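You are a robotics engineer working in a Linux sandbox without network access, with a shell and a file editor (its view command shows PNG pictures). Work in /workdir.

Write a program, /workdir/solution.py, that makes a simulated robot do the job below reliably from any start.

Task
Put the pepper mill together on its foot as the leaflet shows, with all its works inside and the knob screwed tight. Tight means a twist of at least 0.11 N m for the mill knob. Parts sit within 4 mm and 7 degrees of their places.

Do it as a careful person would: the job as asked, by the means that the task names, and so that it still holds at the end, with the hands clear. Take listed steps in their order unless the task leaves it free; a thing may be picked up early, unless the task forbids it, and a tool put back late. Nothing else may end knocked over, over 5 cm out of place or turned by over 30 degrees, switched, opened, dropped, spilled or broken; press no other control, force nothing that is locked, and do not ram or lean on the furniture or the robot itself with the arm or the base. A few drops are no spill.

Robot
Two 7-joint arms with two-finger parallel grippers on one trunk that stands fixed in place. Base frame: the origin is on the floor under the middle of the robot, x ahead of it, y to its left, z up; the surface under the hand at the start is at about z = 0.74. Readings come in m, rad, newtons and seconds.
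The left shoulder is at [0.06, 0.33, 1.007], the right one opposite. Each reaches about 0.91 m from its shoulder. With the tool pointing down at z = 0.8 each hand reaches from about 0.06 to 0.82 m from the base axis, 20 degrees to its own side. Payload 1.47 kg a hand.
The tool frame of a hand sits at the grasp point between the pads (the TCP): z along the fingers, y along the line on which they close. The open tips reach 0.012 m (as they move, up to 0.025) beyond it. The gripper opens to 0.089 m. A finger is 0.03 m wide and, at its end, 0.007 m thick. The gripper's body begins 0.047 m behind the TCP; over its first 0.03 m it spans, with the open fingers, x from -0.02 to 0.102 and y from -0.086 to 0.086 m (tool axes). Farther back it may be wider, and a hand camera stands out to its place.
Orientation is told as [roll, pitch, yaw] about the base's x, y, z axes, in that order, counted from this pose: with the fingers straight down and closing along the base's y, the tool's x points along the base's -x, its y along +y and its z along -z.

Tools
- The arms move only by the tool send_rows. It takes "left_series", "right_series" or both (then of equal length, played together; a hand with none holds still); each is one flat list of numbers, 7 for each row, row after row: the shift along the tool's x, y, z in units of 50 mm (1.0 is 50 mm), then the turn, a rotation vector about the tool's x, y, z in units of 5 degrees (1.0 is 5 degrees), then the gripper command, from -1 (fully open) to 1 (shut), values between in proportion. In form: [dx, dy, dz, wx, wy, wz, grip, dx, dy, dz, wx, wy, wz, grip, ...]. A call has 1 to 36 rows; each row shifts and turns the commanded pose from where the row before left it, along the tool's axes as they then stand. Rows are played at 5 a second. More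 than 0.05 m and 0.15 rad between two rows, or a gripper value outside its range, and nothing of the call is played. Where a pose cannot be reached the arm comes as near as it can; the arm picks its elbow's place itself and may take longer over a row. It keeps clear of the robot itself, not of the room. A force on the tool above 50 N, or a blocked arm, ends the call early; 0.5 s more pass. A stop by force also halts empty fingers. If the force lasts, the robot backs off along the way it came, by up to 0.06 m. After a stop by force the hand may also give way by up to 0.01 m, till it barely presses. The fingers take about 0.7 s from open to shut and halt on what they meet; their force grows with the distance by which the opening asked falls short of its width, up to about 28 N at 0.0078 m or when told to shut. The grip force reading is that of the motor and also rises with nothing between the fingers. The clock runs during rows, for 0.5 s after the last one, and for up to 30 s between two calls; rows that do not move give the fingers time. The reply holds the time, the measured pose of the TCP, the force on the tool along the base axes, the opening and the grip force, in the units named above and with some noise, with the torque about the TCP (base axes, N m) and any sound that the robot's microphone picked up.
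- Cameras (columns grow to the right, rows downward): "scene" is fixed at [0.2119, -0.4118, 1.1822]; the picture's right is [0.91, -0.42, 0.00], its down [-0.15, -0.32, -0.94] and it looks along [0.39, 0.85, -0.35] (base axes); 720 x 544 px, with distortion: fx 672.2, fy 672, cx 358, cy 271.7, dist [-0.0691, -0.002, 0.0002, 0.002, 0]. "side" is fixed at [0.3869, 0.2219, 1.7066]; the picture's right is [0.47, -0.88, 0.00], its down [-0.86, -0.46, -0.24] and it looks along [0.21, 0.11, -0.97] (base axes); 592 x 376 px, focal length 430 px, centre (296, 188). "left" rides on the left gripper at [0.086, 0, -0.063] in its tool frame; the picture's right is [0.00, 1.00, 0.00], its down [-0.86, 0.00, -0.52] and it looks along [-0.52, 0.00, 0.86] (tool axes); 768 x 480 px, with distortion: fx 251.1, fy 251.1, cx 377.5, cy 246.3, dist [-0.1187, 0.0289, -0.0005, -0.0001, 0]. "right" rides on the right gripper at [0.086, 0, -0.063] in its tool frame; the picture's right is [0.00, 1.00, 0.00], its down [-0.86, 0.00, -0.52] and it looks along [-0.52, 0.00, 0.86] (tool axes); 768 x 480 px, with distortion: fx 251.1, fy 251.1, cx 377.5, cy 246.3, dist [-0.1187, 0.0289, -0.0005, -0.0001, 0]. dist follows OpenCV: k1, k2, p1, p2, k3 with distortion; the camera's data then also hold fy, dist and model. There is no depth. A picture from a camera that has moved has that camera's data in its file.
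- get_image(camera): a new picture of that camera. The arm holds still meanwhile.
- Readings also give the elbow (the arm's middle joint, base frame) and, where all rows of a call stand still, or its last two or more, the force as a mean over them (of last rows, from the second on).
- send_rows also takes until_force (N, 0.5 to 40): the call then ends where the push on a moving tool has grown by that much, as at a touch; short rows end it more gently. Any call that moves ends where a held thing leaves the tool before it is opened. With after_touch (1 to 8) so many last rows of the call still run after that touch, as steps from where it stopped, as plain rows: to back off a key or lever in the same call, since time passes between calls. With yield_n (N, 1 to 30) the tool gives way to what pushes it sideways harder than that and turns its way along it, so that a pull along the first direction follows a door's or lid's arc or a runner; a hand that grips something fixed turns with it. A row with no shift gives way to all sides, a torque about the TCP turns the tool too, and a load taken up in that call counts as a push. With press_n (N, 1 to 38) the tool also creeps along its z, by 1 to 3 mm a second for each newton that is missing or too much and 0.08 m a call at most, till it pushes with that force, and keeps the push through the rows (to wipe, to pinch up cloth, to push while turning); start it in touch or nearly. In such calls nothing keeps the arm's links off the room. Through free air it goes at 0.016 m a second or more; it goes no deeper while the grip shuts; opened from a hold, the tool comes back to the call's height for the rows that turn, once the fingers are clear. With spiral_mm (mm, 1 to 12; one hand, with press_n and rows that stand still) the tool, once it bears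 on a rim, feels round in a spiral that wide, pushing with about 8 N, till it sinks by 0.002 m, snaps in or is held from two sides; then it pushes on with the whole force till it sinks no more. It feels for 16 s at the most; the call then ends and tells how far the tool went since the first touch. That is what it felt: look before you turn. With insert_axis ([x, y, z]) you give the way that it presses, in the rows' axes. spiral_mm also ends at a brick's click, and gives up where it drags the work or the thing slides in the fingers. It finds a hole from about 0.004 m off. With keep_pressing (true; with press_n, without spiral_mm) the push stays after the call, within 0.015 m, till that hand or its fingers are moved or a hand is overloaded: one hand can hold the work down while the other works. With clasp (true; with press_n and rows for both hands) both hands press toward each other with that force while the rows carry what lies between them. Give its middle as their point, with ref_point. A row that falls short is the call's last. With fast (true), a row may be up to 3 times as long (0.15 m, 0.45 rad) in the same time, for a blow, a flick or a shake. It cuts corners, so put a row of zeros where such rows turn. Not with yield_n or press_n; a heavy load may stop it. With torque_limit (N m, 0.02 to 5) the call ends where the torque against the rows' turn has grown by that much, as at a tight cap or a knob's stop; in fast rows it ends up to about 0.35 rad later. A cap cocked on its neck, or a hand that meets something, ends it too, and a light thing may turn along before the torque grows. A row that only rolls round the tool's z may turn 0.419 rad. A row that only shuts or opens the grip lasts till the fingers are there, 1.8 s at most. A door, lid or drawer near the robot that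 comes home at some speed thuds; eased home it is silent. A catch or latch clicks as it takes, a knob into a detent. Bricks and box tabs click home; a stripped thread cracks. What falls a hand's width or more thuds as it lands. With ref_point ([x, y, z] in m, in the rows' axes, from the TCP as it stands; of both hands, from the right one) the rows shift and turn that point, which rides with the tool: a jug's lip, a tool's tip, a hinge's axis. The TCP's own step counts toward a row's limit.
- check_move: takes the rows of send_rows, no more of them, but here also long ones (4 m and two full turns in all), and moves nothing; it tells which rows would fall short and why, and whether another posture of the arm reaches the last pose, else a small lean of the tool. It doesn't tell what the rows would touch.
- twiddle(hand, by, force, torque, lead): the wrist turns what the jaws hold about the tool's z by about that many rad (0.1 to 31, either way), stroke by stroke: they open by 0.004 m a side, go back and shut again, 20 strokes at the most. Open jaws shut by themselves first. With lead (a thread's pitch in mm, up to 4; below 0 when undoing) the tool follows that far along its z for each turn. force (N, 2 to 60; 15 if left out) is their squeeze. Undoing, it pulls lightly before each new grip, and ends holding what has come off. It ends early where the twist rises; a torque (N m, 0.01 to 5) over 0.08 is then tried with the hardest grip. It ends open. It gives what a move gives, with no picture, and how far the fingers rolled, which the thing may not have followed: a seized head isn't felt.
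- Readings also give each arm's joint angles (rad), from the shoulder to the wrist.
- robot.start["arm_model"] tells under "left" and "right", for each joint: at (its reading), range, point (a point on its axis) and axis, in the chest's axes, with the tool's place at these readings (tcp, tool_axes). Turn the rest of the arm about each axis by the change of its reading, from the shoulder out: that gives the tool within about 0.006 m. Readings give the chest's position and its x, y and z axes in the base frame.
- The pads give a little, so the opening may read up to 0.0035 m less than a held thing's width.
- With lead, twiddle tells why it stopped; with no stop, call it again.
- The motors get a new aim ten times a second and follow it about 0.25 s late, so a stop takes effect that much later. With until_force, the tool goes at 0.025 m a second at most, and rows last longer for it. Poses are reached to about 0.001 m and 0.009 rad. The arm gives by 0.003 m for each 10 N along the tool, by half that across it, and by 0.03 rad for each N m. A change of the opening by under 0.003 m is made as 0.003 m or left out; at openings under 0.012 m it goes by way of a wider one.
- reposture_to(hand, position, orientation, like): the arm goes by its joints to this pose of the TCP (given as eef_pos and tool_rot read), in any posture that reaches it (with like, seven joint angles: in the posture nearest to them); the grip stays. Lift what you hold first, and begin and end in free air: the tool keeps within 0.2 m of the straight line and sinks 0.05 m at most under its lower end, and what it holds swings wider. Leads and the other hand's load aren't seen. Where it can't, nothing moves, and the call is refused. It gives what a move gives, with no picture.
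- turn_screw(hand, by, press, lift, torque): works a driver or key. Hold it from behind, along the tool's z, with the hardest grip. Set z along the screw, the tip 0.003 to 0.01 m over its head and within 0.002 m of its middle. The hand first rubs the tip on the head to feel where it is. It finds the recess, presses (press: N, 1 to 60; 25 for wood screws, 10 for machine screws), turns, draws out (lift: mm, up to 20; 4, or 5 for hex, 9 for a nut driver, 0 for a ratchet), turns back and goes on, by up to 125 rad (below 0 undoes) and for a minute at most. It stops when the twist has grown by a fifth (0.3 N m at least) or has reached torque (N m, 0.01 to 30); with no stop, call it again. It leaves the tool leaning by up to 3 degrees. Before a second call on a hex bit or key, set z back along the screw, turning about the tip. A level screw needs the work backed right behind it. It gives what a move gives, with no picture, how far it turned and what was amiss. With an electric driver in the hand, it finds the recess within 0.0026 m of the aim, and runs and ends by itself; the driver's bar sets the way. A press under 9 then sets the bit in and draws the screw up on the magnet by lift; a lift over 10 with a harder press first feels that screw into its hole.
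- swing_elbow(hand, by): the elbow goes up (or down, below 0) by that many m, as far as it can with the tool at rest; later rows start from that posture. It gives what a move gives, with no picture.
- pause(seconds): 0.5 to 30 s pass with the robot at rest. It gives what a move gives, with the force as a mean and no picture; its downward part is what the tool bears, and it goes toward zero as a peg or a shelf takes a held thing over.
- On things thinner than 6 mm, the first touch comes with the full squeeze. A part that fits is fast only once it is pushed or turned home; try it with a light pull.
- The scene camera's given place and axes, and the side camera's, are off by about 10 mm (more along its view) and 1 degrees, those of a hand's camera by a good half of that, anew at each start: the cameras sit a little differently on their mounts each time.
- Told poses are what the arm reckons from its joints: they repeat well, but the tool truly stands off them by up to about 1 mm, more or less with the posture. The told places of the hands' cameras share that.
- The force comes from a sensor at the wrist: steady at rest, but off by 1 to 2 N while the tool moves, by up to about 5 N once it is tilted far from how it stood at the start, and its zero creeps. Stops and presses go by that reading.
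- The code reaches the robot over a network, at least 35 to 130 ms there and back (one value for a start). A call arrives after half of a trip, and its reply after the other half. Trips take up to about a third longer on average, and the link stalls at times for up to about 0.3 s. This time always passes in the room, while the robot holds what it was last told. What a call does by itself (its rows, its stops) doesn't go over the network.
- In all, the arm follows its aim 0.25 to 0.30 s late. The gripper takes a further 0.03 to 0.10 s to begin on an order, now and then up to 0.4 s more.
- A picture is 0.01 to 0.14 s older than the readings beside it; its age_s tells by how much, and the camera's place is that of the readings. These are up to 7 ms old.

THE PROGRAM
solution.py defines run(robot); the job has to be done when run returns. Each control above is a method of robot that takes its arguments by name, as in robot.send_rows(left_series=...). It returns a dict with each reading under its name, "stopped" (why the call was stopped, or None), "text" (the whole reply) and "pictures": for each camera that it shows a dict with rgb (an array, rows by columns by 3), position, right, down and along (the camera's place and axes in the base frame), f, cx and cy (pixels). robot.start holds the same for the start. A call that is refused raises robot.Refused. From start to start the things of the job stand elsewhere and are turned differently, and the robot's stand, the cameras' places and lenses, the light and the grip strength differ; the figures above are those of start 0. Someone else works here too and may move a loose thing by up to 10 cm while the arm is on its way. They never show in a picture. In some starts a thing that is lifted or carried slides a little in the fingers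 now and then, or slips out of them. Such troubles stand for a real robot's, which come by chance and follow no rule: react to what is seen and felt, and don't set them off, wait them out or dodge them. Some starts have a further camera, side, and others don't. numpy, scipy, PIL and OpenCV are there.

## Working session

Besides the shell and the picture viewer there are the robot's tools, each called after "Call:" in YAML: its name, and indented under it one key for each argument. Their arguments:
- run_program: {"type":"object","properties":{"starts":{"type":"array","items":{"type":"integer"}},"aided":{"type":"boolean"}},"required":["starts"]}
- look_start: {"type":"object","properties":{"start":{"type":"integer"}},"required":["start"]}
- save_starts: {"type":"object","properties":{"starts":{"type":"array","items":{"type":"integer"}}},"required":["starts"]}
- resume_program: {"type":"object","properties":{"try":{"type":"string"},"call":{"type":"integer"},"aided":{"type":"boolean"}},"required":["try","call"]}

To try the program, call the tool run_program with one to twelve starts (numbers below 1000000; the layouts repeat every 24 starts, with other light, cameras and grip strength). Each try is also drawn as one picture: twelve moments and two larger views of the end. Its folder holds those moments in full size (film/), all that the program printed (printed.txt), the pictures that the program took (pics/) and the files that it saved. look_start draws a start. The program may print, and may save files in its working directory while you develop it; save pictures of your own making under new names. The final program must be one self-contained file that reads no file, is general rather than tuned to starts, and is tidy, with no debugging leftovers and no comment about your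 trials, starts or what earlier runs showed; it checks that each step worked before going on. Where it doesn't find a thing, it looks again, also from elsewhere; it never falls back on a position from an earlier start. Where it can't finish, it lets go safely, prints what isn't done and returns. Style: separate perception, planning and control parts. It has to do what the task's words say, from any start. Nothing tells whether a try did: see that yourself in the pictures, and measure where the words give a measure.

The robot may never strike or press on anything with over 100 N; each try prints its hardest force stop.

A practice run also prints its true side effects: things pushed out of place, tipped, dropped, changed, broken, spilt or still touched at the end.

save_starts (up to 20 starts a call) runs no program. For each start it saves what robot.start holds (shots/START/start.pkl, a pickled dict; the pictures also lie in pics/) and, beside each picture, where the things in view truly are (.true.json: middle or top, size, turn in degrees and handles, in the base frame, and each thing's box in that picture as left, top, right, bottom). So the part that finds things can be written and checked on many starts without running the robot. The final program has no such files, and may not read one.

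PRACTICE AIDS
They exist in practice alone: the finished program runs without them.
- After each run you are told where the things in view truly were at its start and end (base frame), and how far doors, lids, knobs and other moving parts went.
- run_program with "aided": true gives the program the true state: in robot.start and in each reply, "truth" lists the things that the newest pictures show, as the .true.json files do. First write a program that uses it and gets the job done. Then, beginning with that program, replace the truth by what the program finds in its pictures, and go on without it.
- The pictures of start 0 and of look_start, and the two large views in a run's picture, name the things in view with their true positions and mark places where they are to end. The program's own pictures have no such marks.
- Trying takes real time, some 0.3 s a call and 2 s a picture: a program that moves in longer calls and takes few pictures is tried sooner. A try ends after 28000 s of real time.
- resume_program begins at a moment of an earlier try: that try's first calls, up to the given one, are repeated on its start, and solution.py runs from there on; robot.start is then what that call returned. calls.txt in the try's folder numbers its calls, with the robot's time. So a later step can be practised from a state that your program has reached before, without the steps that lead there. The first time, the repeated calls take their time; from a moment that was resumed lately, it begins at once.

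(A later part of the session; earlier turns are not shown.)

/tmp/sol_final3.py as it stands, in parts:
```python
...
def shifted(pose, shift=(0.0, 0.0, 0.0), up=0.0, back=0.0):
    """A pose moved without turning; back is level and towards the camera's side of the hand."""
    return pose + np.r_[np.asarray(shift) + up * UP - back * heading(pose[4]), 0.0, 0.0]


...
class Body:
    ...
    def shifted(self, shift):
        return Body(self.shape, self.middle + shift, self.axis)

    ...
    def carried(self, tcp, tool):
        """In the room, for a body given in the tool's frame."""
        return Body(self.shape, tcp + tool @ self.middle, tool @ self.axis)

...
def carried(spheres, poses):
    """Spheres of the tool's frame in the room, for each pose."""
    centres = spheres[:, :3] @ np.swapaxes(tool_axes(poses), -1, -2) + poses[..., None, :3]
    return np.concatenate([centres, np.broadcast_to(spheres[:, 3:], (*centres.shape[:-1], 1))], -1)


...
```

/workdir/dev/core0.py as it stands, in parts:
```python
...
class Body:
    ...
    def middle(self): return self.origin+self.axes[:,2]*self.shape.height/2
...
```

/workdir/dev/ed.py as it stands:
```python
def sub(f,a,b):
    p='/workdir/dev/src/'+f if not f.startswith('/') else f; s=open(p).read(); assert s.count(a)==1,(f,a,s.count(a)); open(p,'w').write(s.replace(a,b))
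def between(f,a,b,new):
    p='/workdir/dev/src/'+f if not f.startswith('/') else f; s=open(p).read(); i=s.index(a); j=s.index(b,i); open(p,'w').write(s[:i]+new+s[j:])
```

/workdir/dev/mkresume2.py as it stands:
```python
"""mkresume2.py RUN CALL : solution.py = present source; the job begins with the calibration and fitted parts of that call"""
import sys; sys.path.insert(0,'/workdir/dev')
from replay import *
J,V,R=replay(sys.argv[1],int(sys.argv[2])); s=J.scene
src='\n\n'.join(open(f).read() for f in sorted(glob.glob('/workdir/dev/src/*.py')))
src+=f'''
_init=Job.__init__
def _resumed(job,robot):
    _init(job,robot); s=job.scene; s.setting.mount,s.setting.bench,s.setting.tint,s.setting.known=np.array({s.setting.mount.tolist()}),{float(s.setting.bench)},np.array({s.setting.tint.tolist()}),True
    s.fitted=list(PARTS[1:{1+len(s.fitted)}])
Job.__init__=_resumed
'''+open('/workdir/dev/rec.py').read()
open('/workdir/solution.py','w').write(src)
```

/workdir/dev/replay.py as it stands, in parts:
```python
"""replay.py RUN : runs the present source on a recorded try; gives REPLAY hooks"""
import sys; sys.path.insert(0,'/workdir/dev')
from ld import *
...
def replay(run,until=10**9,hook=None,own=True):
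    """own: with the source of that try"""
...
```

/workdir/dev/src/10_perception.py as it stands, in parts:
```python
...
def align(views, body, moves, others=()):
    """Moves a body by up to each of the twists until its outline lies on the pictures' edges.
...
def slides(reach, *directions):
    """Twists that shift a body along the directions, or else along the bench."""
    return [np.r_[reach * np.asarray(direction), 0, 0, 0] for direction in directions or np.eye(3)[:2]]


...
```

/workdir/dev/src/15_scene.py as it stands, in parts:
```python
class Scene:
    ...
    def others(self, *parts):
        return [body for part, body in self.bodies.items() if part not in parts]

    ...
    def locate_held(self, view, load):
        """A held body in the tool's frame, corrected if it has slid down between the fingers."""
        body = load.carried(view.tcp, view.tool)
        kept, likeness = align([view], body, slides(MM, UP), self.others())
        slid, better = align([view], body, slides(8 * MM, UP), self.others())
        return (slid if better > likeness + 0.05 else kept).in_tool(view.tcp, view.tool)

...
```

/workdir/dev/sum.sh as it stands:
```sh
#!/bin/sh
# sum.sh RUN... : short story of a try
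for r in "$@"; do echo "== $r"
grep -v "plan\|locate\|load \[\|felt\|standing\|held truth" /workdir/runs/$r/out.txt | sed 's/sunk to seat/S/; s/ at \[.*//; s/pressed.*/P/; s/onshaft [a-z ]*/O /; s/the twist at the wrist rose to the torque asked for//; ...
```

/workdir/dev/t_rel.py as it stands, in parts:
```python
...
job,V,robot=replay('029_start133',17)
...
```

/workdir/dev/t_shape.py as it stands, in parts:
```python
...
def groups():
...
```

```bash
cd /workdir && sed -n 160,185p runs/044_start322/calls.txt | cut -c1-200; echo; sed -n 288,305p runs/044_start315/calls.txt | cut -c1-200; sh dev/sum.sh 044_start322 | cut -c1-400; cat dev/rec.py | head -80
```

```text
160 361.8 s get_image
161 363.2 s send_rows
162 366.9 s send_rows
163 367.0 s get_image
164 369.0 s send_rows
165 370.8 s send_rows
166 370.9 s get_image
167 372.6 s send_rows
168 378.4 s send_rows
169 378.6 s get_image
170 380.0 s send_rows
171 381.6 s send_rows
172 389.5 s send_rows
173 391.0 s send_rows
174 398.4 s send_rows
175 402.6 s send_rows
176 410.4 s send_rows
177 410.6 s get_image
178 412.0 s send_rows
179 413.3 s send_rows
180 415.3 s send_rows
181 423.2 s send_rows
182 423.3 s get_image
183 424.8 s send_rows
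184 426.1 s send_rows
185 428.0 s send_rows

288 627.4 s get_image
289 629.3 s send_rows
290 630.3 s send_rows
291 630.3 s get_image
292 632.0 s send_rows
293 639.0 s send_rows
294 639.8 s send_rows
295 640.8 s send_rows
296 642.3 s send_rows
297 644.2 s send_rows
298 645.0 s reposture_to
299 647.0 s reposture_to
300 649.8 s send_rows
301 649.9 s get_image
302 652.9 s send_rows
303 652.9 s get_image
304 656.9 s send_rows
305 656.9 s get_image
== 044_start322

[16] survey 7 True fitted 0 []
[16] take foot set_down foot
[31] take ring burr S + 9.9 P O 0.03 0.36
[55] take spring
[61] TROUBLE the spring is not where it was
[79] survey 7 True fitted 1 [] LIE spring 4 [722. 387. 749.] 0 0.47 truth [0.724, 0.386, 0.748] 0
[88] take spring S + -1.05 O 0.19 0.47
[111] take shaft guide S + -0.05 O 0.48 0.5
[134] take maple band S + 0.26 O 0.11 0.37
[157] take barrel S + 14.27 P S + 13.9 P S + 14.5 P S + 15.28 P S + 16.1 P S + 14.06 P S + 14.39 P
[208] TROUBLE the barrel does not go down to its seat
[227] survey 7 False fitted 4 missing ['brass spacer', 'knob'] []
[241] survey 14 False fitted 4 missing ['knob'] []
[255] survey 21 False fitted 4 missing ['knob'] [] set_down barrel
[274] survey 7 True fitted 4 [] LIE barrel 4 [596. 192. 776.] 0 0.68 truth [0.598, 0.192, 0.775] 0
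[282] take barrel S + -0.14 O 0.07 0.48
[305] take collar S + 0.37 O -0.05 0.53
[327] take drive disc S + -0.48 O -0.37 0.55
[349] take head S + 0.17 O -0.29 0.64 LIE brass spacer 4 [617. -31. 745.] 0 0.72 truth [0.618, -0.031, 0.744] 0
[380] take brass spacer S + -0.99 O -0.24 0.57 LIE knob 4 [736. 40. 752.] 0 0.43 truth [0.737, 0.039, 0.75] 0
[411] take knob set_down knob LIE knob 4 [632. 93. 751.] 0 0.44 truth [0.634, 0.092, 0.75] 0
[435] take knob P P P P O 5.77 0.35 twiddle (31, 0.13) False None 20.25 [516.1 271. 940.3] [('foot', -77.0), ('knob', -37.0)] [] twiddle (31, 0.13) True 11.69 [515.6 270.4 938.3] [('foot', -77.0), ('knob', -11.0)] [] twiddle (8, 0.3) False None 7.99 [516.8 270.3 937.7] [('foot', -77.0), ('knob', -42.0)] [] twiddle (8, 0.3) False None 7.99 [515.9 270.7 937. ] [('foot', -77.0), ('knob', -46.0)] [] t


# ---- development recorder (not part of the final program) ----
import pickle as _pickle, time as _time, traceback as _tb
_out = None
np.set_printoptions(precision=1, suppress=True, linewidth=170)
def note(*a):
    global _out
    if _out is None: _out = open('out.txt', 'w')
    print(f'[{REC.n}]', *[round(float(x), 2) if isinstance(x, (float, np.floating)) else x for x in a], file=_out, flush=True)
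class _Recorder:
    def __init__(s, robot):
        s._robot = robot; s.start = robot.start; s.Refused = robot.Refused; s._f = open('calls.pkl', 'wb'); s.n = 0
        s._dump('start', {}, robot.start)
    def _dump(s, name, kw, r):
        if isinstance(r, dict):
            r = dict(r)
            if r.get('pictures'): r['pictures'] = {c: {k: v for k, v in p.items() if k != 'rgb'} for c, p in r['pictures'].items()}
        _pickle.dump((name, kw, r), s._f); s._f.flush()
    def __getattr__(s, name):
        fn = getattr(s._robot, name)
        def call(**kw):
            s.n += 1
            try: r = fn(**kw)
            except s.Refused as e:
                s._dump(name, kw, 'REFUSED ' + str(e)); raise
            s._dump(name, kw, r); s.last = r
            return r
        return call
def _P(p): return np.r_[p[:3] * 1e3, p[3:] / DEG]
def _spy(owner, name, before=None, after=None):
    old = owner[name] if isinstance(owner, dict) else getattr(owner, name)
    def new(*a, **k):
        state = before(*a, **k) if before else None
        r = old(*a, **k)
        if after: after(r, state, *a, **k)
        return r
    owner.__setitem__(name, new) if isinstance(owner, dict) else setattr(owner, name, new)
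_last = {}
_spy(globals(), 'align', after=lambda r, st, *a, **k: _last.update(like=r[1]))
_spy(Scene, 'locate', lambda s, part, *a, **k: s.bodies[part].middle,
     lambda r, old, s, part, *a, **k: note('  locate', part.name, r.middle[:2] * 1e3, 'by', (r.middle - old) * 1e3, 'like', _last['like']))
_spy(Planner, 'plan', after=lambda r, st, s, *a, **k: note('  plan', r and (round(float(r.cost), 1), _P(r.goal.poses[0]), len(r.route))))
_spy(Arm, 'feel', after=lambda r, st, s, goal, *a, **k: r and k.get('force', 9) > 2.5 and note('  felt', s.side, _P(s.pose), 'short', (s.pose[2] - goal[2]) * 1e3, 'F', s.force))
_spy(Arm, 'twiddle', after=lambda r, st, s, *a, **k: note('  twiddle', a, r, REC.last['stopped'], REC.last['fingers rolled'], s.pose[:3] * 1e3, [(t['name'][5:], t['yaw']) for t in REC.last.get('truth') or [] if t['name'] in ('mill knob', 'mill foot')], [l for l in REC.last['text'].split(chr(10)) if 'sound' in l or 'heard' in l]))
_spy(Job, 'take', lambda s, part, *a: note('take', part.name), lambda r, st, s, *a: note('  load', s.load.middle * 1e3, 'gap', s.hand.gap * 1e3))
_spy(Job, 'sink', after=lambda r, st, s, *a: note('  sunk to seat +', (s.underside() - s.part.seat) * 1e3, 'at', s.load.carried(s.hand.pose[:3], s.hand.axes).base[:2] * 1e3))
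_spy(Arm, 'press', after=lambda r, st, s, *a: note('  pressed', _P(s.pose), s.force))
def _truth(v, st, job):
    T = {t['name'].replace('mill ', ''): t for t in REC.last.get('truth') or []}
    if job.part and job.part.name in T:
        t = T[job.part.name]; b = job.load.carried(v.tcp, v.tool)
        note('  held truth-belief (tool)', (np.array(t['centre']) + job.hand.offset - b.middle) @ v.tool * 1e3, 'tilt', t.get('tilt'), 'gap', job.hand.gap * 1e3)
_spy(Job, 'look', after=_truth)
_spy(globals(), 'find_on_shaft', after=lambda r, st, v, part, mill: note('  onshaft', part.name, (r[0].base[2] - mill.base[2] - part.seat) * 1e3, r[1]))
_spy(globals(), 'find_standing', after=lambda r, st, v, *a: len(v) > 1 and note('  standing', ' '.join(f'{p.name[-4:]}:{l:.2f}' for p, (b, l) in r.items())))
def _T(): return {t['name'].replace('mill ', ''): t for t in REC.last.get('truth') or []}
def _found(r, st, s, views, held=None):
    T = _T()
    note('survey', len(views), r, 'fitted', len(s.fitted), 'missing', [p.name for p in PARTS if p not in (*s.bodies, *s.fitted, held)],
         [(p.name, np.round(b.middle * 1e3), round(b.tilt / DEG), T.get(p.name, {}).get('centre'), T.get(p.name, {}).get('tilt')) for p, b in s.bodies.items() if p in s.unsure and p is not FOOT or not b.upright])
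_spy(globals(), 'find_lie', after=lambda r, st, v, p, point, reach, o: reach == 6 * MM and note('  LIE', p.name, len(v), np.round(r[0].middle * 1e3), round(r[0].tilt / DEG), r[1], 'truth', _T().get(p.name, {}).get('centre'), _T().get(p.name, {}).get('tilt')))
_spy(Scene, 'find_all', after=_found)
_spy(Job, 'set_down', lambda s, *a: note('set_down', s.part.name))
_spy(Trouble, '__init__', lambda s, *a: note('TROUBLE', *a))
_run = run
def run(robot):
    global REC
    REC = _Recorder(robot); t = _time.process_time()
    try: _run(REC)
    except Exception:
        note(_tb.format_exc()); print('CRASH', _tb.format_exc()[-300:])
    note('cpu', _time.process_time() - t, 'calls', REC.n)
_spy(Job, 'hand_over', lambda s, part, *a: note('hand_over', part.name))
```

```bash
cd /workdir && grep -h "held truth" runs/04[34]*/out.txt | python3 -c "
import sys,re
import numpy as np
rows=[]
for l in sys.stdin:
    m=re.search(r'\[(\d+)\].*\[\s*([-\d.]+)\s+([-\d.]+)\s+([-\d.]+)\s*\]',l)
    if m: rows.append([float(x) for x in m.groups()[1:]])
r=np.array(rows); n=np.linalg.norm(r,axis=1); print(len(r)); print(np.histogram(n,[0,1,2,3,4,6,8,12,20,100]))
"; grep "held truth" runs/044_start322/out.txt | sed -n 5,25p
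cat > dev/heldtest.py <<'E'
import sys; sys.path.insert(0,'/workdir/dev')
from replay import *
import sys
out=[]
for run in sys.argv[1:]:
    recs=[]
    def hook(g,robot):
        old=g['Scene'].locate_held
        def new(s,view,load):
            r=old(s,view,load)
            al,sl,UP,MM=g['align'],g['slides'],g['UP'],g['MM']
            body=load.carried(view.tcp,view.tool)
            kept,l0=al([view],body,sl(MM,UP),s.others())
            slid,l1=al([view],body,sl(8*MM,UP),s.others())
            far,l2=al([view],body.shifted(-14*MM*UP),sl(7*MM,UP),s.others())
            T={t['name'].replace('mill ',''):t for t in view.truth or []}
            t=T.get(view.part.name)
            dz=lambda b: round((b.middle[2]-body.middle[2])*1e3,1)
            tz=None if not t else round((t['centre'][2]-body.middle[2])*1e3,1)
            print(run[-3:],robot.n,view.part.name,'truth',tz,'kept',dz(kept),round(l0,2),'slid',dz(slid),round(l1,2),'far',dz(far),round(l2,2),'<<<' if l2>max(l0,l1)+0.05 else '',flush=True)
            return r
        g['Scene'].locate_held=new
    replay(run,hook=hook)
E
timeout 500 python3 dev/heldtest.py 044_start322
```

```text
470
(array([159, 205,  56,  13,   4,   2,   2,  29,   0]), array([  0,   1,   2,   3,   4,   6,   8,  12,  20, 100]))
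[123]   held truth-belief (tool) [0.3 0.7 0.7] tilt 0 gap 30.4
[131]   held truth-belief (tool) [ 0.2 -0.3  1.8] tilt 0 gap 30.4
[146]   held truth-belief (tool) [0.7 0.4 0.2] tilt 0 gap 56.9
[154]   held truth-belief (tool) [0.6 0.3 1.1] tilt 0 gap 56.9
[169]   held truth-belief (tool) [11.   0.2  9.1] tilt 2 gap 47.5
[177]   held truth-belief (tool) [12.6 -0.4  8.8] tilt 0 gap 47.5
[182]   held truth-belief (tool) [12.1 -0.7  9.6] tilt 1 gap 47.5
[187]   held truth-belief (tool) [12.3  0.2  9.3] tilt 0 gap 47.5
[192]   held truth-belief (tool) [12.4  0.   9.3] tilt 0 gap 47.5
[197]   held truth-belief (tool) [12.4  0.4  9.5] tilt 0 gap 47.5
[202]   held truth-belief (tool) [12.5  0.1  9.4] tilt 0 gap 47.5
[207]   held truth-belief (tool) [12.1 -0.9  9.6] tilt 0 gap 47.5
[215]   held truth-belief (tool) [11.4  0.2 10.4] tilt 38 gap 47.5
[217]   held truth-belief (tool) [11.4 -0.2 10.9] tilt 10 gap 47.5
[219]   held truth-belief (tool) [10.4  0.2 11.2] tilt 35 gap 47.5
[221]   held truth-belief (tool) [11.1 -0.3 11.2] tilt 54 gap 47.5
[223]   held truth-belief (tool) [10.7 -1.  11.3] tilt 55 gap 47.5
[225]   held truth-belief (tool) [10.8 -1.8 11.5] tilt 54 gap 47.5
[227]   held truth-belief (tool) [10.9 -2.2 11.5] tilt 19 gap 47.5
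[229]   held truth-belief (tool) [11.  -1.1 11.2] tilt 19 gap 47.5
[231]   held truth-belief (tool) [10.8 -0.9 11.6] tilt 54 gap 47.5
replay: TypeError("'function' object is not subscriptable")
```

```bash
cd /workdir && sed -i 's/for run in sys.argv/for RUN in sys.argv/; s/run\[-3:\]/RUN[-3:]/; s/replay(run,hook/replay(RUN,hook/' dev/heldtest.py && timeout 550 python3 dev/heldtest.py 044_start322
```

```text
322 43 ring burr truth -1.6 kept -0.3 0.5 slid -0.4 0.51 far -6.2 0.21 
322 52 ring burr truth -1.6 kept -0.1 0.5 slid -0.1 0.5 far -14.9 0.43 
Setback: the spring is not where it was.
322 100 spring truth -0.3 kept 0.4 0.38 slid -7.7 0.4 far -8.0 0.39 
322 108 spring truth -0.5 kept 0.7 0.57 slid -8.3 0.67 far -8.3 0.67 
322 123 shaft guide truth -1.1 kept -0.0 0.53 slid -0.0 0.53 far -16.9 0.16 
322 131 shaft guide truth -1.9 kept 0.3 0.69 slid 0.3 0.69 far -21.8 0.65 
322 146 maple band truth -0.6 kept 0.2 0.47 slid 0.3 0.47 far -6.4 0.18 
322 154 maple band truth -1.6 kept 0.1 0.52 slid 0.1 0.52 far -9.9 0.3 
322 169 barrel truth -14.2 kept 0.2 0.14 slid -7.5 0.14 far -14.5 0.56 <<<
322 177 barrel truth -14.8 kept 0.3 0.13 slid -8.9 0.18 far -14.0 0.5 <<<
322 182 barrel truth -15.3 kept 0.3 0.13 slid -7.9 0.15 far -14.2 0.45 <<<
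322 187 barrel truth -15.4 kept -0.1 0.12 slid -7.5 0.16 far -14.4 0.47 <<<
322 192 barrel truth -15.4 kept 0.1 0.12 slid -7.9 0.16 far -14.4 0.44 <<<
322 197 barrel truth -15.4 kept 0.1 0.11 slid -8.2 0.16 far -14.5 0.5 <<<
322 202 barrel truth -15.4 kept 0.0 0.12 slid -8.1 0.14 far -14.7 0.49 <<<
322 207 barrel truth -15.2 kept 0.2 0.14 slid -8.1 0.14 far -14.5 0.48 <<<
Setback: the barrel does not go down to its seat.
322 294 barrel truth -1.1 kept 0.3 0.66 slid 0.4 0.66 far -7.3 0.22 
322 302 barrel truth -1.9 kept 0.0 0.67 slid 0.1 0.67 far -12.5 0.24 
322 317 collar truth -0.8 kept 0.5 0.54 slid 0.6 0.54 far -7.2 0.2 
322 324 collar truth -1.0 kept -0.0 0.54 slid -0.0 0.54 far -9.3 0.25 
322 339 drive disc truth -0.2 kept -0.0 0.6 slid -0.1 0.6 far -7.4 0.34 
322 346 drive disc truth -0.7 kept 0.1 0.59 slid -0.7 0.58 far -14.0 0.0 
322 361 head truth -1.4 kept 0.2 0.77 slid 0.3 0.77 far -10.6 0.13 
322 368 head truth -1.2 kept -0.3 0.57 slid -0.4 0.57 far -6.9 0.29 
322 392 brass spacer truth -0.3 kept 0.0 0.57 slid 0.0 0.57 far -7.4 0.36 
322 398 brass spacer truth -0.9 kept -0.6 0.47 slid -0.7 0.64 far -14.0 0.0 
322 447 knob truth -0.9 kept 0.1 0.57 slid 0.1 0.57 far -10.1 0.27 
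```

```bash
cd /workdir && python3 - <<'E'
import sys; sys.path.insert(0,'dev')
from ed import *
sub('15_scene.py',"slid, better = align([view], body, slides(8 * MM, UP), self.others())","slid, better = align([view], body, slides(max(8 * MM, body.shape.height / 4), UP), self.others())")
E
sed -i "s/slid,l1=al(\[view\],body,sl(8\*MM,UP),s.others())/slid,l1=al([view],body,sl(max(8*MM,body.shape.height\/4),UP),s.others())/" dev/heldtest.py
(timeout 560 python3 dev/heldtest.py 044_start322 044_start312 044_start313 044_start314 | grep -E "barrel|head" > /tmp/h1.txt &) ; timeout 560 python3 dev/heldtest.py 044_start316 044_start317 044_start318 044_start319 | grep -E "barrel|head" > /tmp/h2.txt; sleep 20; cat /tmp/h1.txt /tmp/h2.txt; awk 'length>120' dev/src/*.py
```

```text
316 137 barrel truth -0.3 kept 0.2 0.65 slid 0.2 0.65 far -6.8 0.21 
316 145 barrel truth -1.0 kept 0.0 0.68 slid 0.0 0.68 far -10.8 0.25 
316 204 head truth -0.2 kept -0.3 0.66 slid -0.3 0.66 far -6.6 0.22 
316 211 head truth -0.5 kept -0.2 0.48 slid -0.2 0.48 far -7.4 0.29 
317 136 barrel truth -0.1 kept 0.0 0.51 slid 0.0 0.51 far -7.7 0.21 
317 144 barrel truth -0.0 kept 0.0 0.62 slid 0.0 0.62 far -12.5 0.27 
317 203 head truth 0.1 kept -0.0 0.64 slid -0.0 0.64 far -7.1 0.21 
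317 210 head truth 0.5 kept -0.5 0.45 slid -0.7 0.46 far -6.9 0.36 
```

```bash
cd /workdir && cat /tmp/h1.txt; ps aux | grep heldtest | head; free -m
```

```text
agent    11880  0.0  0.0   7696   388 ?        S    12:13   0:00 timeout 560 python3 dev/heldtest.py 044_start322 044_start312 044_start313 044_start314
agent    11913  0.0  0.0   4320  2684 ?        S    12:14   0:00 grep heldtest
               total        used        free      shared  buff/cache   available
Mem:            3984        2833        1172          13         206        1151
Swap:              0           0           0
```

```bash
cd /workdir && pkill -f heldtest; sleep 1; for r in 322 312 313 314 318 319 320 321; do timeout 200 python3 dev/heldtest.py 044_start$r | grep -E "barrel|head"; done
```

```text
322 169 barrel truth -14.2 kept 0.2 0.14 slid -14.5 0.57 far -14.5 0.56 
322 177 barrel truth -14.8 kept 0.3 0.13 slid -15.7 0.46 far -14.0 0.5 
322 182 barrel truth -15.3 kept 0.3 0.13 slid -12.8 0.35 far -14.2 0.45 <<<
322 187 barrel truth -15.4 kept -0.1 0.12 slid -13.0 0.36 far -14.4 0.47 <<<
322 192 barrel truth -15.4 kept 0.1 0.12 slid -13.0 0.34 far -14.4 0.44 <<<
322 197 barrel truth -15.4 kept 0.1 0.11 slid -13.1 0.38 far -14.5 0.5 <<<
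322 202 barrel truth -15.4 kept 0.0 0.12 slid -13.3 0.37 far -14.7 0.49 <<<
322 207 barrel truth -15.2 kept 0.2 0.14 slid -16.0 0.46 far -14.5 0.48 
Setback: the barrel does not go down to its seat.
322 294 barrel truth -1.1 kept 0.3 0.66 slid 0.4 0.66 far -7.3 0.22 
322 302 barrel truth -1.9 kept 0.0 0.67 slid 0.1 0.67 far -12.5 0.24 
322 361 head truth -1.4 kept 0.2 0.77 slid 0.3 0.77 far -10.6 0.13 
322 368 head truth -1.2 kept -0.3 0.57 slid -0.4 0.57 far -6.9 0.29 
312 138 barrel truth -0.4 kept 0.2 0.54 slid 0.2 0.54 far -6.8 0.24 
312 146 barrel truth -0.4 kept 0.0 0.48 slid 0.0 0.48 far -7.1 0.22 
312 205 head truth 0.6 kept -0.2 0.67 slid -0.3 0.67 far -10.1 0.16 
312 212 head truth 0.9 kept -0.1 0.44 slid -0.1 0.41 far -7.3 0.31 
313 146 barrel truth 0.1 kept 0.3 0.61 slid 0.4 0.61 far -7.2 0.15 
313 154 barrel truth -0.2 kept 0.0 0.64 slid 0.0 0.64 far -12.1 0.2 
313 212 head truth -9.7 kept -0.5 0.13 slid -9.8 0.63 far -9.8 0.64 
313 219 head truth -0.5 kept -0.6 0.44 slid -1.1 0.48 far -8.2 0.35 
314 177 barrel truth 0.8 kept 0.7 0.71 slid 0.8 0.73 far -6.5 0.22 
314 185 barrel truth 0.0 kept 0.1 0.67 slid 0.2 0.67 far -12.3 0.23 
314 288 head truth -0.9 kept 0.1 0.79 slid 0.2 0.79 far -7.1 0.22 
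314 295 head truth -0.8 kept 0.0 0.61 slid 0.0 0.61 far -6.4 0.4 
318 175 barrel truth -0.4 kept 0.0 0.55 slid 0.0 0.55 far -6.3 0.19 
318 183 barrel truth -0.4 kept -0.2 0.64 slid -0.2 0.64 far -12.0 0.21 
318 242 head truth -0.1 kept 0.2 0.64 slid 0.2 0.64 far -6.1 0.23 
318 249 head truth 0.0 kept -0.2 0.47 slid -0.3 0.47 far -13.5 0.33 
319 137 barrel truth 0.7 kept 0.8 0.62 slid 0.9 0.64 far -6.1 0.23 
319 145 barrel truth -0.8 kept 0.0 0.68 slid 0.0 0.68 far -10.5 0.24 
319 205 head truth -0.4 kept -0.1 0.63 slid -0.2 0.63 far -10.4 0.24 
319 212 head truth 0.0 kept 0.4 0.61 slid 0.5 0.62 far -10.6 0.36 
320 170 barrel truth -0.0 kept -0.1 0.55 slid -0.2 0.55 far -6.5 0.26 
320 178 barrel truth -0.5 kept -0.0 0.56 slid -0.1 0.56 far -10.2 0.22 
320 237 head truth 0.1 kept 0.1 0.72 slid 0.1 0.72 far -6.8 0.16 
320 244 head truth 0.0 kept -0.4 0.52 slid -0.9 0.54 far -8.4 0.31 
321 138 barrel truth -0.1 kept -0.1 0.57 slid -0.1 0.57 far -7.5 0.29 
321 146 barrel truth -0.6 kept 0.1 0.55 slid 0.1 0.55 far -11.0 0.28 
321 205 head truth -1.0 kept 0.2 0.61 slid 0.2 0.61 far -7.1 0.26 
321 212 head truth -1.0 kept 0.2 0.46 slid 0.2 0.47 far -15.4 0.26 
```

```bash
cd /workdir && python3 - <<'E'
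import sys; sys.path.insert(0,'dev')
from ed import *
sub('15_scene.py',"slides(max(8 * MM, body.shape.height / 4), UP)","slides(max(8 * MM, 0.4 * body.shape.height), UP)")
E
sed -i 's|max(8\*MM,body.shape.height/4)|max(8*MM,0.4*body.shape.height)|' dev/heldtest.py
for r in 322 313 317 ; do timeout 200 python3 dev/heldtest.py 044_start$r | grep -E "barrel|head"; done; python3 dev/mkresume2.py 044_start315 299 && tail -90 solution.py | head -12
```

```text
322 169 barrel truth -14.2 kept 0.2 0.14 slid -14.5 0.56 far -14.5 0.56 
322 177 barrel truth -14.8 kept 0.3 0.13 slid -15.7 0.46 far -14.0 0.5 
322 182 barrel truth -15.3 kept 0.3 0.13 slid -12.8 0.35 far -14.2 0.45 <<<
322 187 barrel truth -15.4 kept -0.1 0.12 slid -13.0 0.36 far -14.4 0.47 <<<
322 192 barrel truth -15.4 kept 0.1 0.12 slid -13.1 0.34 far -14.4 0.44 <<<
322 197 barrel truth -15.4 kept 0.1 0.11 slid -13.1 0.38 far -14.5 0.5 <<<
322 202 barrel truth -15.4 kept 0.0 0.12 slid -13.3 0.37 far -14.7 0.49 <<<
322 207 barrel truth -15.2 kept 0.2 0.14 slid -16.0 0.46 far -14.5 0.48 
Setback: the barrel does not go down to its seat.
322 294 barrel truth -1.1 kept 0.3 0.66 slid 0.4 0.66 far -7.3 0.22 
322 302 barrel truth -1.9 kept 0.0 0.67 slid 0.1 0.67 far -12.5 0.24 
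322 361 head truth -1.4 kept 0.2 0.77 slid 0.3 0.77 far -10.6 0.13 
322 368 head truth -1.2 kept -0.3 0.57 slid -0.4 0.57 far -6.9 0.29 
313 146 barrel truth 0.1 kept 0.3 0.61 slid 0.4 0.61 far -7.2 0.15 
313 154 barrel truth -0.2 kept 0.0 0.64 slid 0.0 0.64 far -12.1 0.2 
313 212 head truth -9.7 kept -0.5 0.13 slid -9.8 0.64 far -9.8 0.64 
313 219 head truth -0.5 kept -0.6 0.44 slid -1.1 0.48 far -8.2 0.35 
317 136 barrel truth -0.1 kept 0.0 0.51 slid 0.0 0.51 far -7.7 0.21 
317 144 barrel truth -0.0 kept 0.0 0.62 slid 0.0 0.62 far -12.5 0.27 
317 203 head truth 0.1 kept -0.0 0.64 slid -0.0 0.64 far -7.1 0.21 
317 210 head truth 0.5 kept -0.5 0.45 slid -0.7 0.46 far -6.9 0.36 
Setback: the brass spacer is not where it was.
Setback: what the left hand held has slipped out of it.
replay: End('end')
            job.work(tries[len(job.scene.fitted)])
            return
        except (Trouble, robot.Refused) as trouble:
            print(f'Setback: {trouble}.')
            tries[len(job.scene.fitted)] += 1
            job.mishaps.append(job.hand.aim)
    with suppress(Trouble, robot.Refused):
        job.give_up()
    left = [f'the {part.name} is not fitted' for part in PARTS[1 + len(job.scene.fitted):]]
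    print('Not done: ' + ', '.join([*left, 'the knob is not tight']) + '.')

_init=Job.__init__
```

Call:
resume_program:
  try: "044_start315"
  call: 299
  aided: true

```text
start 315: the program ran to its end; ended at 1371 s after 312 calls; force stops 0; side effects: none; picture: runs/045_start315/film.png
truly, at the start (base frame, m): mill foot middle [0.619, 0.533, 0.827], turned 48.0 degrees; ring burr middle [0.761, 0.402, 0.749], turned -41.0 degrees; mill spring middle [0.717, 0.183, 0.748], turned 108.0 degrees; shaft guide middle [0.741, 0.01, 0.744], turned -142.0 degrees; maple band middle [0.543, 0.322, 0.746], turned -81.0 degrees; mill barrel middle [0.699, 0.101, 0.775], turned 153.0 degrees; mill collar middle [0.646, 0.405, 0.748], turned 142.0 degrees; drive disc middle [0.547, 0.048, 0.744], turned 76.0 degrees; mill head middle [0.639, 0.195, 0.759], turned -118.0 degrees; brass spacer middle [0.675, -0.021, 0.744], turned -13.0 degrees; mill knob middle [0.717, 0.317, 0.75], turned 95.0 degrees; clamp knob middle [0.555, -0.276, 0.749], turned -90.0 degrees; clamp knob middle [0.555, -0.21, 0.749], turned -90.0 degrees; tea light holder middle [0.61, 0.667, 0.749], turned -90.0 degrees; clamp ring middle [0.715, -0.323, 0.746], turned -90.0 degrees; small tenoned bowl middle [0.595, -0.731, 0.77], turned -90.0 degrees
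truly, at the end (base frame, m): mill foot middle [0.53, 0.238, 0.827], turned 108.0 degrees; ring burr middle [0.53, 0.238, 0.769], turned -139.0 degrees; shaft guide middle [0.531, 0.238, 0.794], turned -41.0 degrees; maple band middle [0.53, 0.237, 0.776], turned -101.0 degrees; mill barrel middle [0.532, 0.238, 0.817], turned 101.0 degrees; mill collar middle [0.532, 0.238, 0.854], turned 94.0 degrees; drive disc middle [0.531, 0.238, 0.866], turned 94.0 degrees; mill head middle [0.531, 0.238, 0.881], turned -86.0 degrees; brass spacer middle [0.531, 0.238, 0.904], turned -63.0 degrees; mill knob middle [0.57, 0.235, 0.75], turned 84.0 degrees; small tenoned bowl middle [0.595, -0.731, 0.77], turned -90.0 degrees; tea light holder middle [0.61, 0.667, 0.749], turned -90.0 degrees
truly, parts that move: gift box inner wall turns from 90 (shut) to 0 (open) degrees: 0 at the start, 0 to 0 on the way, 0 at the end; gift box wall top turns from 90 (shut) to 0 (open) degrees: -0 at the start, -0 to -0 on the way, -0 at the end; gift box front wall turns from 90 (shut) to 0 (open) degrees: -0 at the start, -0 to -0 on the way, -0 at the end
Setback: neither hand can get at the knob.
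Setback: neither hand can get at the knob.
Setback: neither hand can get at the knob.
Setback: neither hand can get at the knob.
Setback: neither hand can get at the knob.
Setback: neither hand can get at the knob.
Setback: neither hand can get at the knob.
Not done: the knob is not fitted, the knob is not tight.
```

```bash
cd /workdir && cat dev/slips.py; echo; grep -l "slipped out" runs/*/printed.txt | wc -l; ls runs | wc -l; for f in $(grep -l "slipped out" runs/*/printed.txt); do echo "$(dirname $f | cut -c6-) $(grep -c 'slipped out' $f) $(grep -c 'Not done' $f)"; done | column -c 200; sh dev/sum.sh 045_start315 | cut -c1-300 | head -12; cat dev/ld.py; cat dev/mock.py | head -60
```

```text
"""slips.py GLOB : where each slip happened"""
import sys; sys.path.insert(0,'/workdir/dev')
from ld import *
np.set_printoptions(precision=3)
for run in sorted(glob.glob('/workdir/runs/'+sys.argv[1]+'/calls.pkl')):
    run=run.split('/')[-2]; C=calls(run,False); shut=None
    takes=[(int(m[1]),m[2]) for m in re.finditer(r'\[(\d+)\] take (.*)',open(f'/workdir/runs/{run}/out.txt').read())] if os.path.exists(f'/workdir/runs/{run}/out.txt') else []
    for i,(n,kw,r) in enumerate(C):
        if not isinstance(r,dict) or 'left_eef_pos' not in r: continue
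        if n=='send_rows' and len(kw.get('left_series',[]))==7 and kw['left_series'][6]==1: shut=r
        if r.get('stopped') and 'left the tool' in r['stopped'] and shut:
            rows=np.reshape(kw.get('left_series',[0]*7),(-1,7)); m=re.search(r'row (\d+)',r['stopped']); k=int(m[1])-1 if m else 0
            print(run,i,[p for c,p in takes if c<=i][-1:],'since grip %.1fs'%(r['t']-shut['t']),'F',shut['left_gripper_force'],'from',np.array(shut['left_eef_pos']),'at',np.array(r['left_eef_pos']),'row',k+1,'/',len(rows),'v %.2f'%(np.linalg.norm(rows[min(k,len(rows)-1),:3])*0.25))

24
140
== 045_start315
 O 10.84 -0.07
[16] survey 7 True fitted 9 [('knob', ([570., 234., 750.]), 180, [0.57, 0.235, 0.75], 180)] LIE knob 4 [571. 234. 750.] 180 0.6 truth [0.57, 0.235, 0.75] 180 hand_over knob
[28] TROUBLE neither hand can get at the knob O 7.62 -0.1
[44] survey 7 True fitted 9 [('knob', ([570., 234., 750.]), 180, [0.57, 0.235, 0.75], 180)] LIE knob 4 [570. 234. 750.] 180 0.59 truth [0.57, 0.235, 0.75] 180 hand_over knob
[56] TROUBLE neither hand can get at the knob O 10.99 -0.08
[72] survey 7 True fitted 9 [('knob', ([570., 234., 750.]), 180, [0.57, 0.235, 0.75], 180)] O 8.6 -0.15
[86] survey 14 True fitted 9 [('knob', ([571., 234., 750.]), 180, [0.57, 0.235, 0.75], 180)] LIE knob 4 [571. 234. 750.] 180 0.59 truth [0.57, 0.235, 0.75] 180 hand_over knob
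[99] TROUBLE neither hand can get at the knob O 10.81 -0.07
[115] survey 7 True fitted 9 [('knob', ([570., 234., 750.]), 180, [0.57, 0.235, 0.75], 180)] O 11.19 -0.11
[129] survey 14 True fitted 9 [('knob', ([571., 234., 750.]), 180, [0.57, 0.235, 0.75], 180)] LIE knob 4 [570. 234. 750.] 180 0.63 truth [0.57, 0.235, 0.75] 180 hand_over knob
[142] TROUBLE neither hand can get at the knob O 10.49 -0.08
import sys,pickle,json,glob,os,re,time
import numpy as np, cv2
sys.path.insert(0,'/workdir/dev')
from u import tile
np.set_printoptions(precision=2,suppress=True,linewidth=170)
def load_src(files=None):
    g=sys.modules['__main__'].__dict__
    for f in sorted(glob.glob('/workdir/dev/src/*.py')):
        if files is None or os.path.basename(f)[:2] in files: exec(compile(open(f).read(),f,'exec'),g)
def calls(run,rgb=True):
    files={c:iter(sorted(glob.glob(f'/workdir/runs/{run}/pics/*_{c}.png'),key=lambda n:int(os.path.basename(n).split('_')[0]))) for c in('left','right','scene','side')}
    out=[]; f=open(f'/workdir/runs/{run}/calls.pkl','rb')
    while True:
        try: n,kw,r=pickle.load(f)
        except EOFError: break
        if rgb and isinstance(r,dict):
            for c,p in (r.get('pictures') or {}).items(): p['rgb']=cv2.imread(next(files[c]))[:,:,::-1].copy()
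        out.append((n,kw,r))
    return out
def shots(run):
    """(call number, picture, last readings) of each left picture"""
    C=calls(run); out=[]; last=C[0][2]
    for i,(n,kw,r) in enumerate(C):
        if isinstance(r,dict) and 'left_eef_pos' in r: last=r
        if n=='get_image' and kw['camera']=='left': out.append((i,r['pictures']['left'],last))
    return out
NAMES=['mill foot','ring burr','mill spring','shaft guide','maple band','mill barrel','mill collar','drive disc','mill head','brass spacer','mill knob']
def truth(s):
    T={}
    for f in glob.glob(f'/workdir/shots/{s%24}/pics/*.true.json'):
        for t in json.load(open(f))['things']:
            if t['name'] in NAMES: T[t['name']]=np.array(t['centre'][:2]+[0.74])
    return T
def overlay(view,bodies,centre,half=0.04,size=300,gain=1.4,draw=True):
    outline=sys.modules['__main__'].outline
    uv=view.project(centre); r=half*view.lens[0,0]/np.dot(centre-view.eye,view.axes[:,2])
    s=size/(2*r)
    M=np.array([[s,0,size/2-s*uv[0]],[0,s,size/2-s*uv[1]]])
    im=cv2.warpAffine(view.rgb[:,:,::-1].copy(),M,(size,size),flags=cv2.INTER_CUBIC)
    im=np.clip(255*(im/255.*gain)**0.8,0,255).astype(np.uint8)
    if draw:
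      for b in bodies:
        p,px,n=outline(view,b)
        for q in px@M[:,:2].T+M[:,2]: cv2.circle(im,(int(round(q[0]*16)),int(round(q[1]*16))),14,(255,255,0),-1,cv2.LINE_AA,4)
    return im
SURV=[0,3,4,5,6,7,8,9,10,11,12,13]
def mkview(pic,read,setting):
    m=sys.modules['__main__']
    R=m.Rotation.from_euler('xyz',read['left_tool_rot']).as_matrix()@m.TOOL_DOWN
    return m.View(pic,setting,np.array(read['left_eef_pos']),R,read['left_finger_gap'])
def cached(run):
    """views of a run with the present source: list of View with .n .where .part .load .scene .truth"""
    m=sys.modules['__main__']; (mount,bench,tint),W=pickle.load(open(f'/tmp/views_{run}.pkl','rb')); PD={p.name:p for p in m.PARTS}
    st=m.Setting(); st.mount,st.bench,st.tint=mount,bench,tint; out=[]
    for n,w in W.items():
        v=m.View(w['pic'],st,w['tcp'],w['tool'],w['gap']); v.n,v.where,v.run=n,w['where'],run; v.part=PD.get(w['part']); v.load=w['load'] and m.Body(v.part.shape,*w['load'])
        sc=v.scene=m.Scene(); sc.setting=st; sc.fitted=[PD[k] for k in w['fitted']]; sc.bodies={PD[k]:m.Body(sc.figure(PD[k]).shape,*b) for k,b in w['bodies'].items()}
        v.truth={PD[k]:t[0]+w['offset']+[0,0,0.0005*(k=='foot')] for k,t in w['truth'].items() if k in PD}; v.tilt={PD[k]:t[1] for k,t in w['truth'].items() if k in PD}; out.append(v)
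    return out
RUNS=['019_start3','019_start23']+[f'020_start{s}' for s in range(100,106)]
def close_groups(run):
    """(part, truth middle, tilt, close views, survey views before) of each close inspection"""
    V=cached(run); out=[]; cur=None
    for i,v in enumerate(V):
        near=[p for p,t in v.truth.items() if np.hypot(*(t-v.tcp)[:2])<0.009 and 0.045<v.tcp[2]-t[2]<0.22]
        if near and cur and cur[0] is near[0] and v.n-cur[3][-1].n<=4: cur[3].append(v)
        elif near: cur=[near[0],v.truth[near[0]],v.tilt[near[0]],[v]]; out.append(cur)
        else: cur=None
    return [g for g in out if len(g[3])>=3]
"""mock.py a b : planning-only runs of the job on random layouts"""
import sys; sys.path.insert(0,'/workdir/dev')
from ld import *
import os
load_src()
W=pickle.load(open('/workdir/dev/world13.pkl','rb'))
class Rb:
    class Refused(Exception): pass
def play(s,poses,**o):
    poses=np.array(poses); tr,e,_=s.kinematics.follow(s.joints,np.vstack([poses,poses[-1:]])[None]); s.joints=tr[0,-1]; s.aim=poses[-1].copy(); s.pose=s.aim.copy(); s.axes=s.aim_axes=tool_axes(s.aim)
def reposture(s,pose,joints):
    s.joints=np.array(joints,float); play(s,np.tile(pose,(20,1)))
def open_to(s,gap): s.command=float(np.clip(1-2*gap/WIDEST_GAP,-1,1)); s.gap=gap
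Arm.play,Arm.reposture,Arm.open_to,Arm.holds,Arm.twiddle=play,reposture,open_to,lambda s,w:True,lambda s,*a,**k:True
Job.look=lambda s:None; Job.look_past_load=lambda s:None; Job.look_around=lambda s,p:s.fly(p)
Scene.settle=lambda *a:None; Scene.locate=lambda s,p,*a:s.bodies[p]; Scene.confirm_knob=lambda *a:None; Scene.confirm_seat=lambda s,p,v:s.add_to_mill(p)
Scene.find_all=lambda *a:True
def pick_up(s,p,v): J.hand.gap=p.grip_width; LOG.append(p.name.split()[-1]); return s.bodies.pop(p).in_tool(J.hand.pose[:3],J.hand.axes)
Scene.pick_up=pick_up
Job.lower_to_seat=lambda s,yaw:s.hand.move(upright_pose(s.load,s.scene.foot_base+s.part.seat*UP,yaw))
Job.start_knob=lambda s,yaw:s.hand.move(upright_pose(s.load,s.scene.foot_base+SHAFT_TOP*UP,yaw-FIRST_TURN))
oldplan=Planner.plan
def plan(s,*a,**k):
    r=oldplan(s,*a,**k)
    if not r and os.environ.get('WHY') and J.part is KNOB:
        pose,joints,goals=a[:3]; np.set_printoptions(precision=2,suppress=True,linewidth=200); print('from',pose,joints)
        for yaw in s.kinematics.bearing(J.scene.foot_base)-np.arange(-25,75,10)*DEG:
            g=[upright_pose(J.load,J.scene.foot_base+SHAFT_TOP*UP+0.025*UP,y) for y in (yaw,yaw-FIRST_TURN)]
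            route=list(s.routes(pose,g[0]))[3]; tr,ease,_=s.kinematics.follow(joints,np.concatenate([route,dense(g)])[None])
            print(round((s.kinematics.bearing(J.scene.foot_base)-yaw)/DEG),round(ease.min(),2),ease.argmin()-len(route),tr[0,len(route)],tr[0,-1])
    if r: COST.append((round(float(r.cost),1),s.kinematics.mirror))
    return r
Planner.plan=plan
oi=Job.__init__
def init(s,r):
    global J; oi(s,r); J=s; s.scene.bodies=dict(B); s.scene.setting.bench=bench
    if os.environ.get("UNSURE"): s.scene.unsure=set(PARTS[1:])
Job.__init__=init
def layout(rng,room):
    B={}
    for p in rng.permutation(PARTS):
        for _ in range(999):
            xy=np.array([rng.uniform(0.51,0.83),rng.uniform(-0.03,0.59),0]); b=standing(p.shape,xy,bench)
            if np.hypot(xy[0]-0.06,xy[1]-0.33)<0.83 and room.gaps(room.fixed,np.array([[*xy[:2],bench+0.01,p.shape.radius]]))[0]>0.035+0.03*(p is FOOT) and all(np.hypot(*(o.middle-b.middle)[:2])>o.spread+b.spread+0.034 for o in B.values()): break
        B[p]=b
    return B
for seed in (range(int(sys.argv[1]),int(sys.argv[2])) if len(sys.argv)==3 else map(int,sys.argv[1].split(','))):
    rng=np.random.default_rng(seed); s=SURV[seed%12]; bench,top,H,mid=W[s]; bench_relief=lambda *a:(top,H)
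    robot=Rb(); robot.start=pickle.load(open(f'/workdir/runs/013_start{s}/calls.pkl','rb'))[2]
    B=layout(rng,Room(bench,top,H)) if seed>=12 else {p:Body(p.shape,mid[p.name]) for p in PARTS}
    LOG,COST,t=[],[],time.time(); run(robot); extra=Counter(LOG)-Counter(p.name.split()[-1] for p in PARTS[1:])
    print(seed,'site',J.scene.foot_base[:2] if FOOT in J.scene.bodies else None,'hold',[c for c,m in COST if m<0],'worst',max(c for c,m in COST if m>0),dict(extra),'%.0fs'%(time.time()-t),flush=True)bash: column: command not found
```

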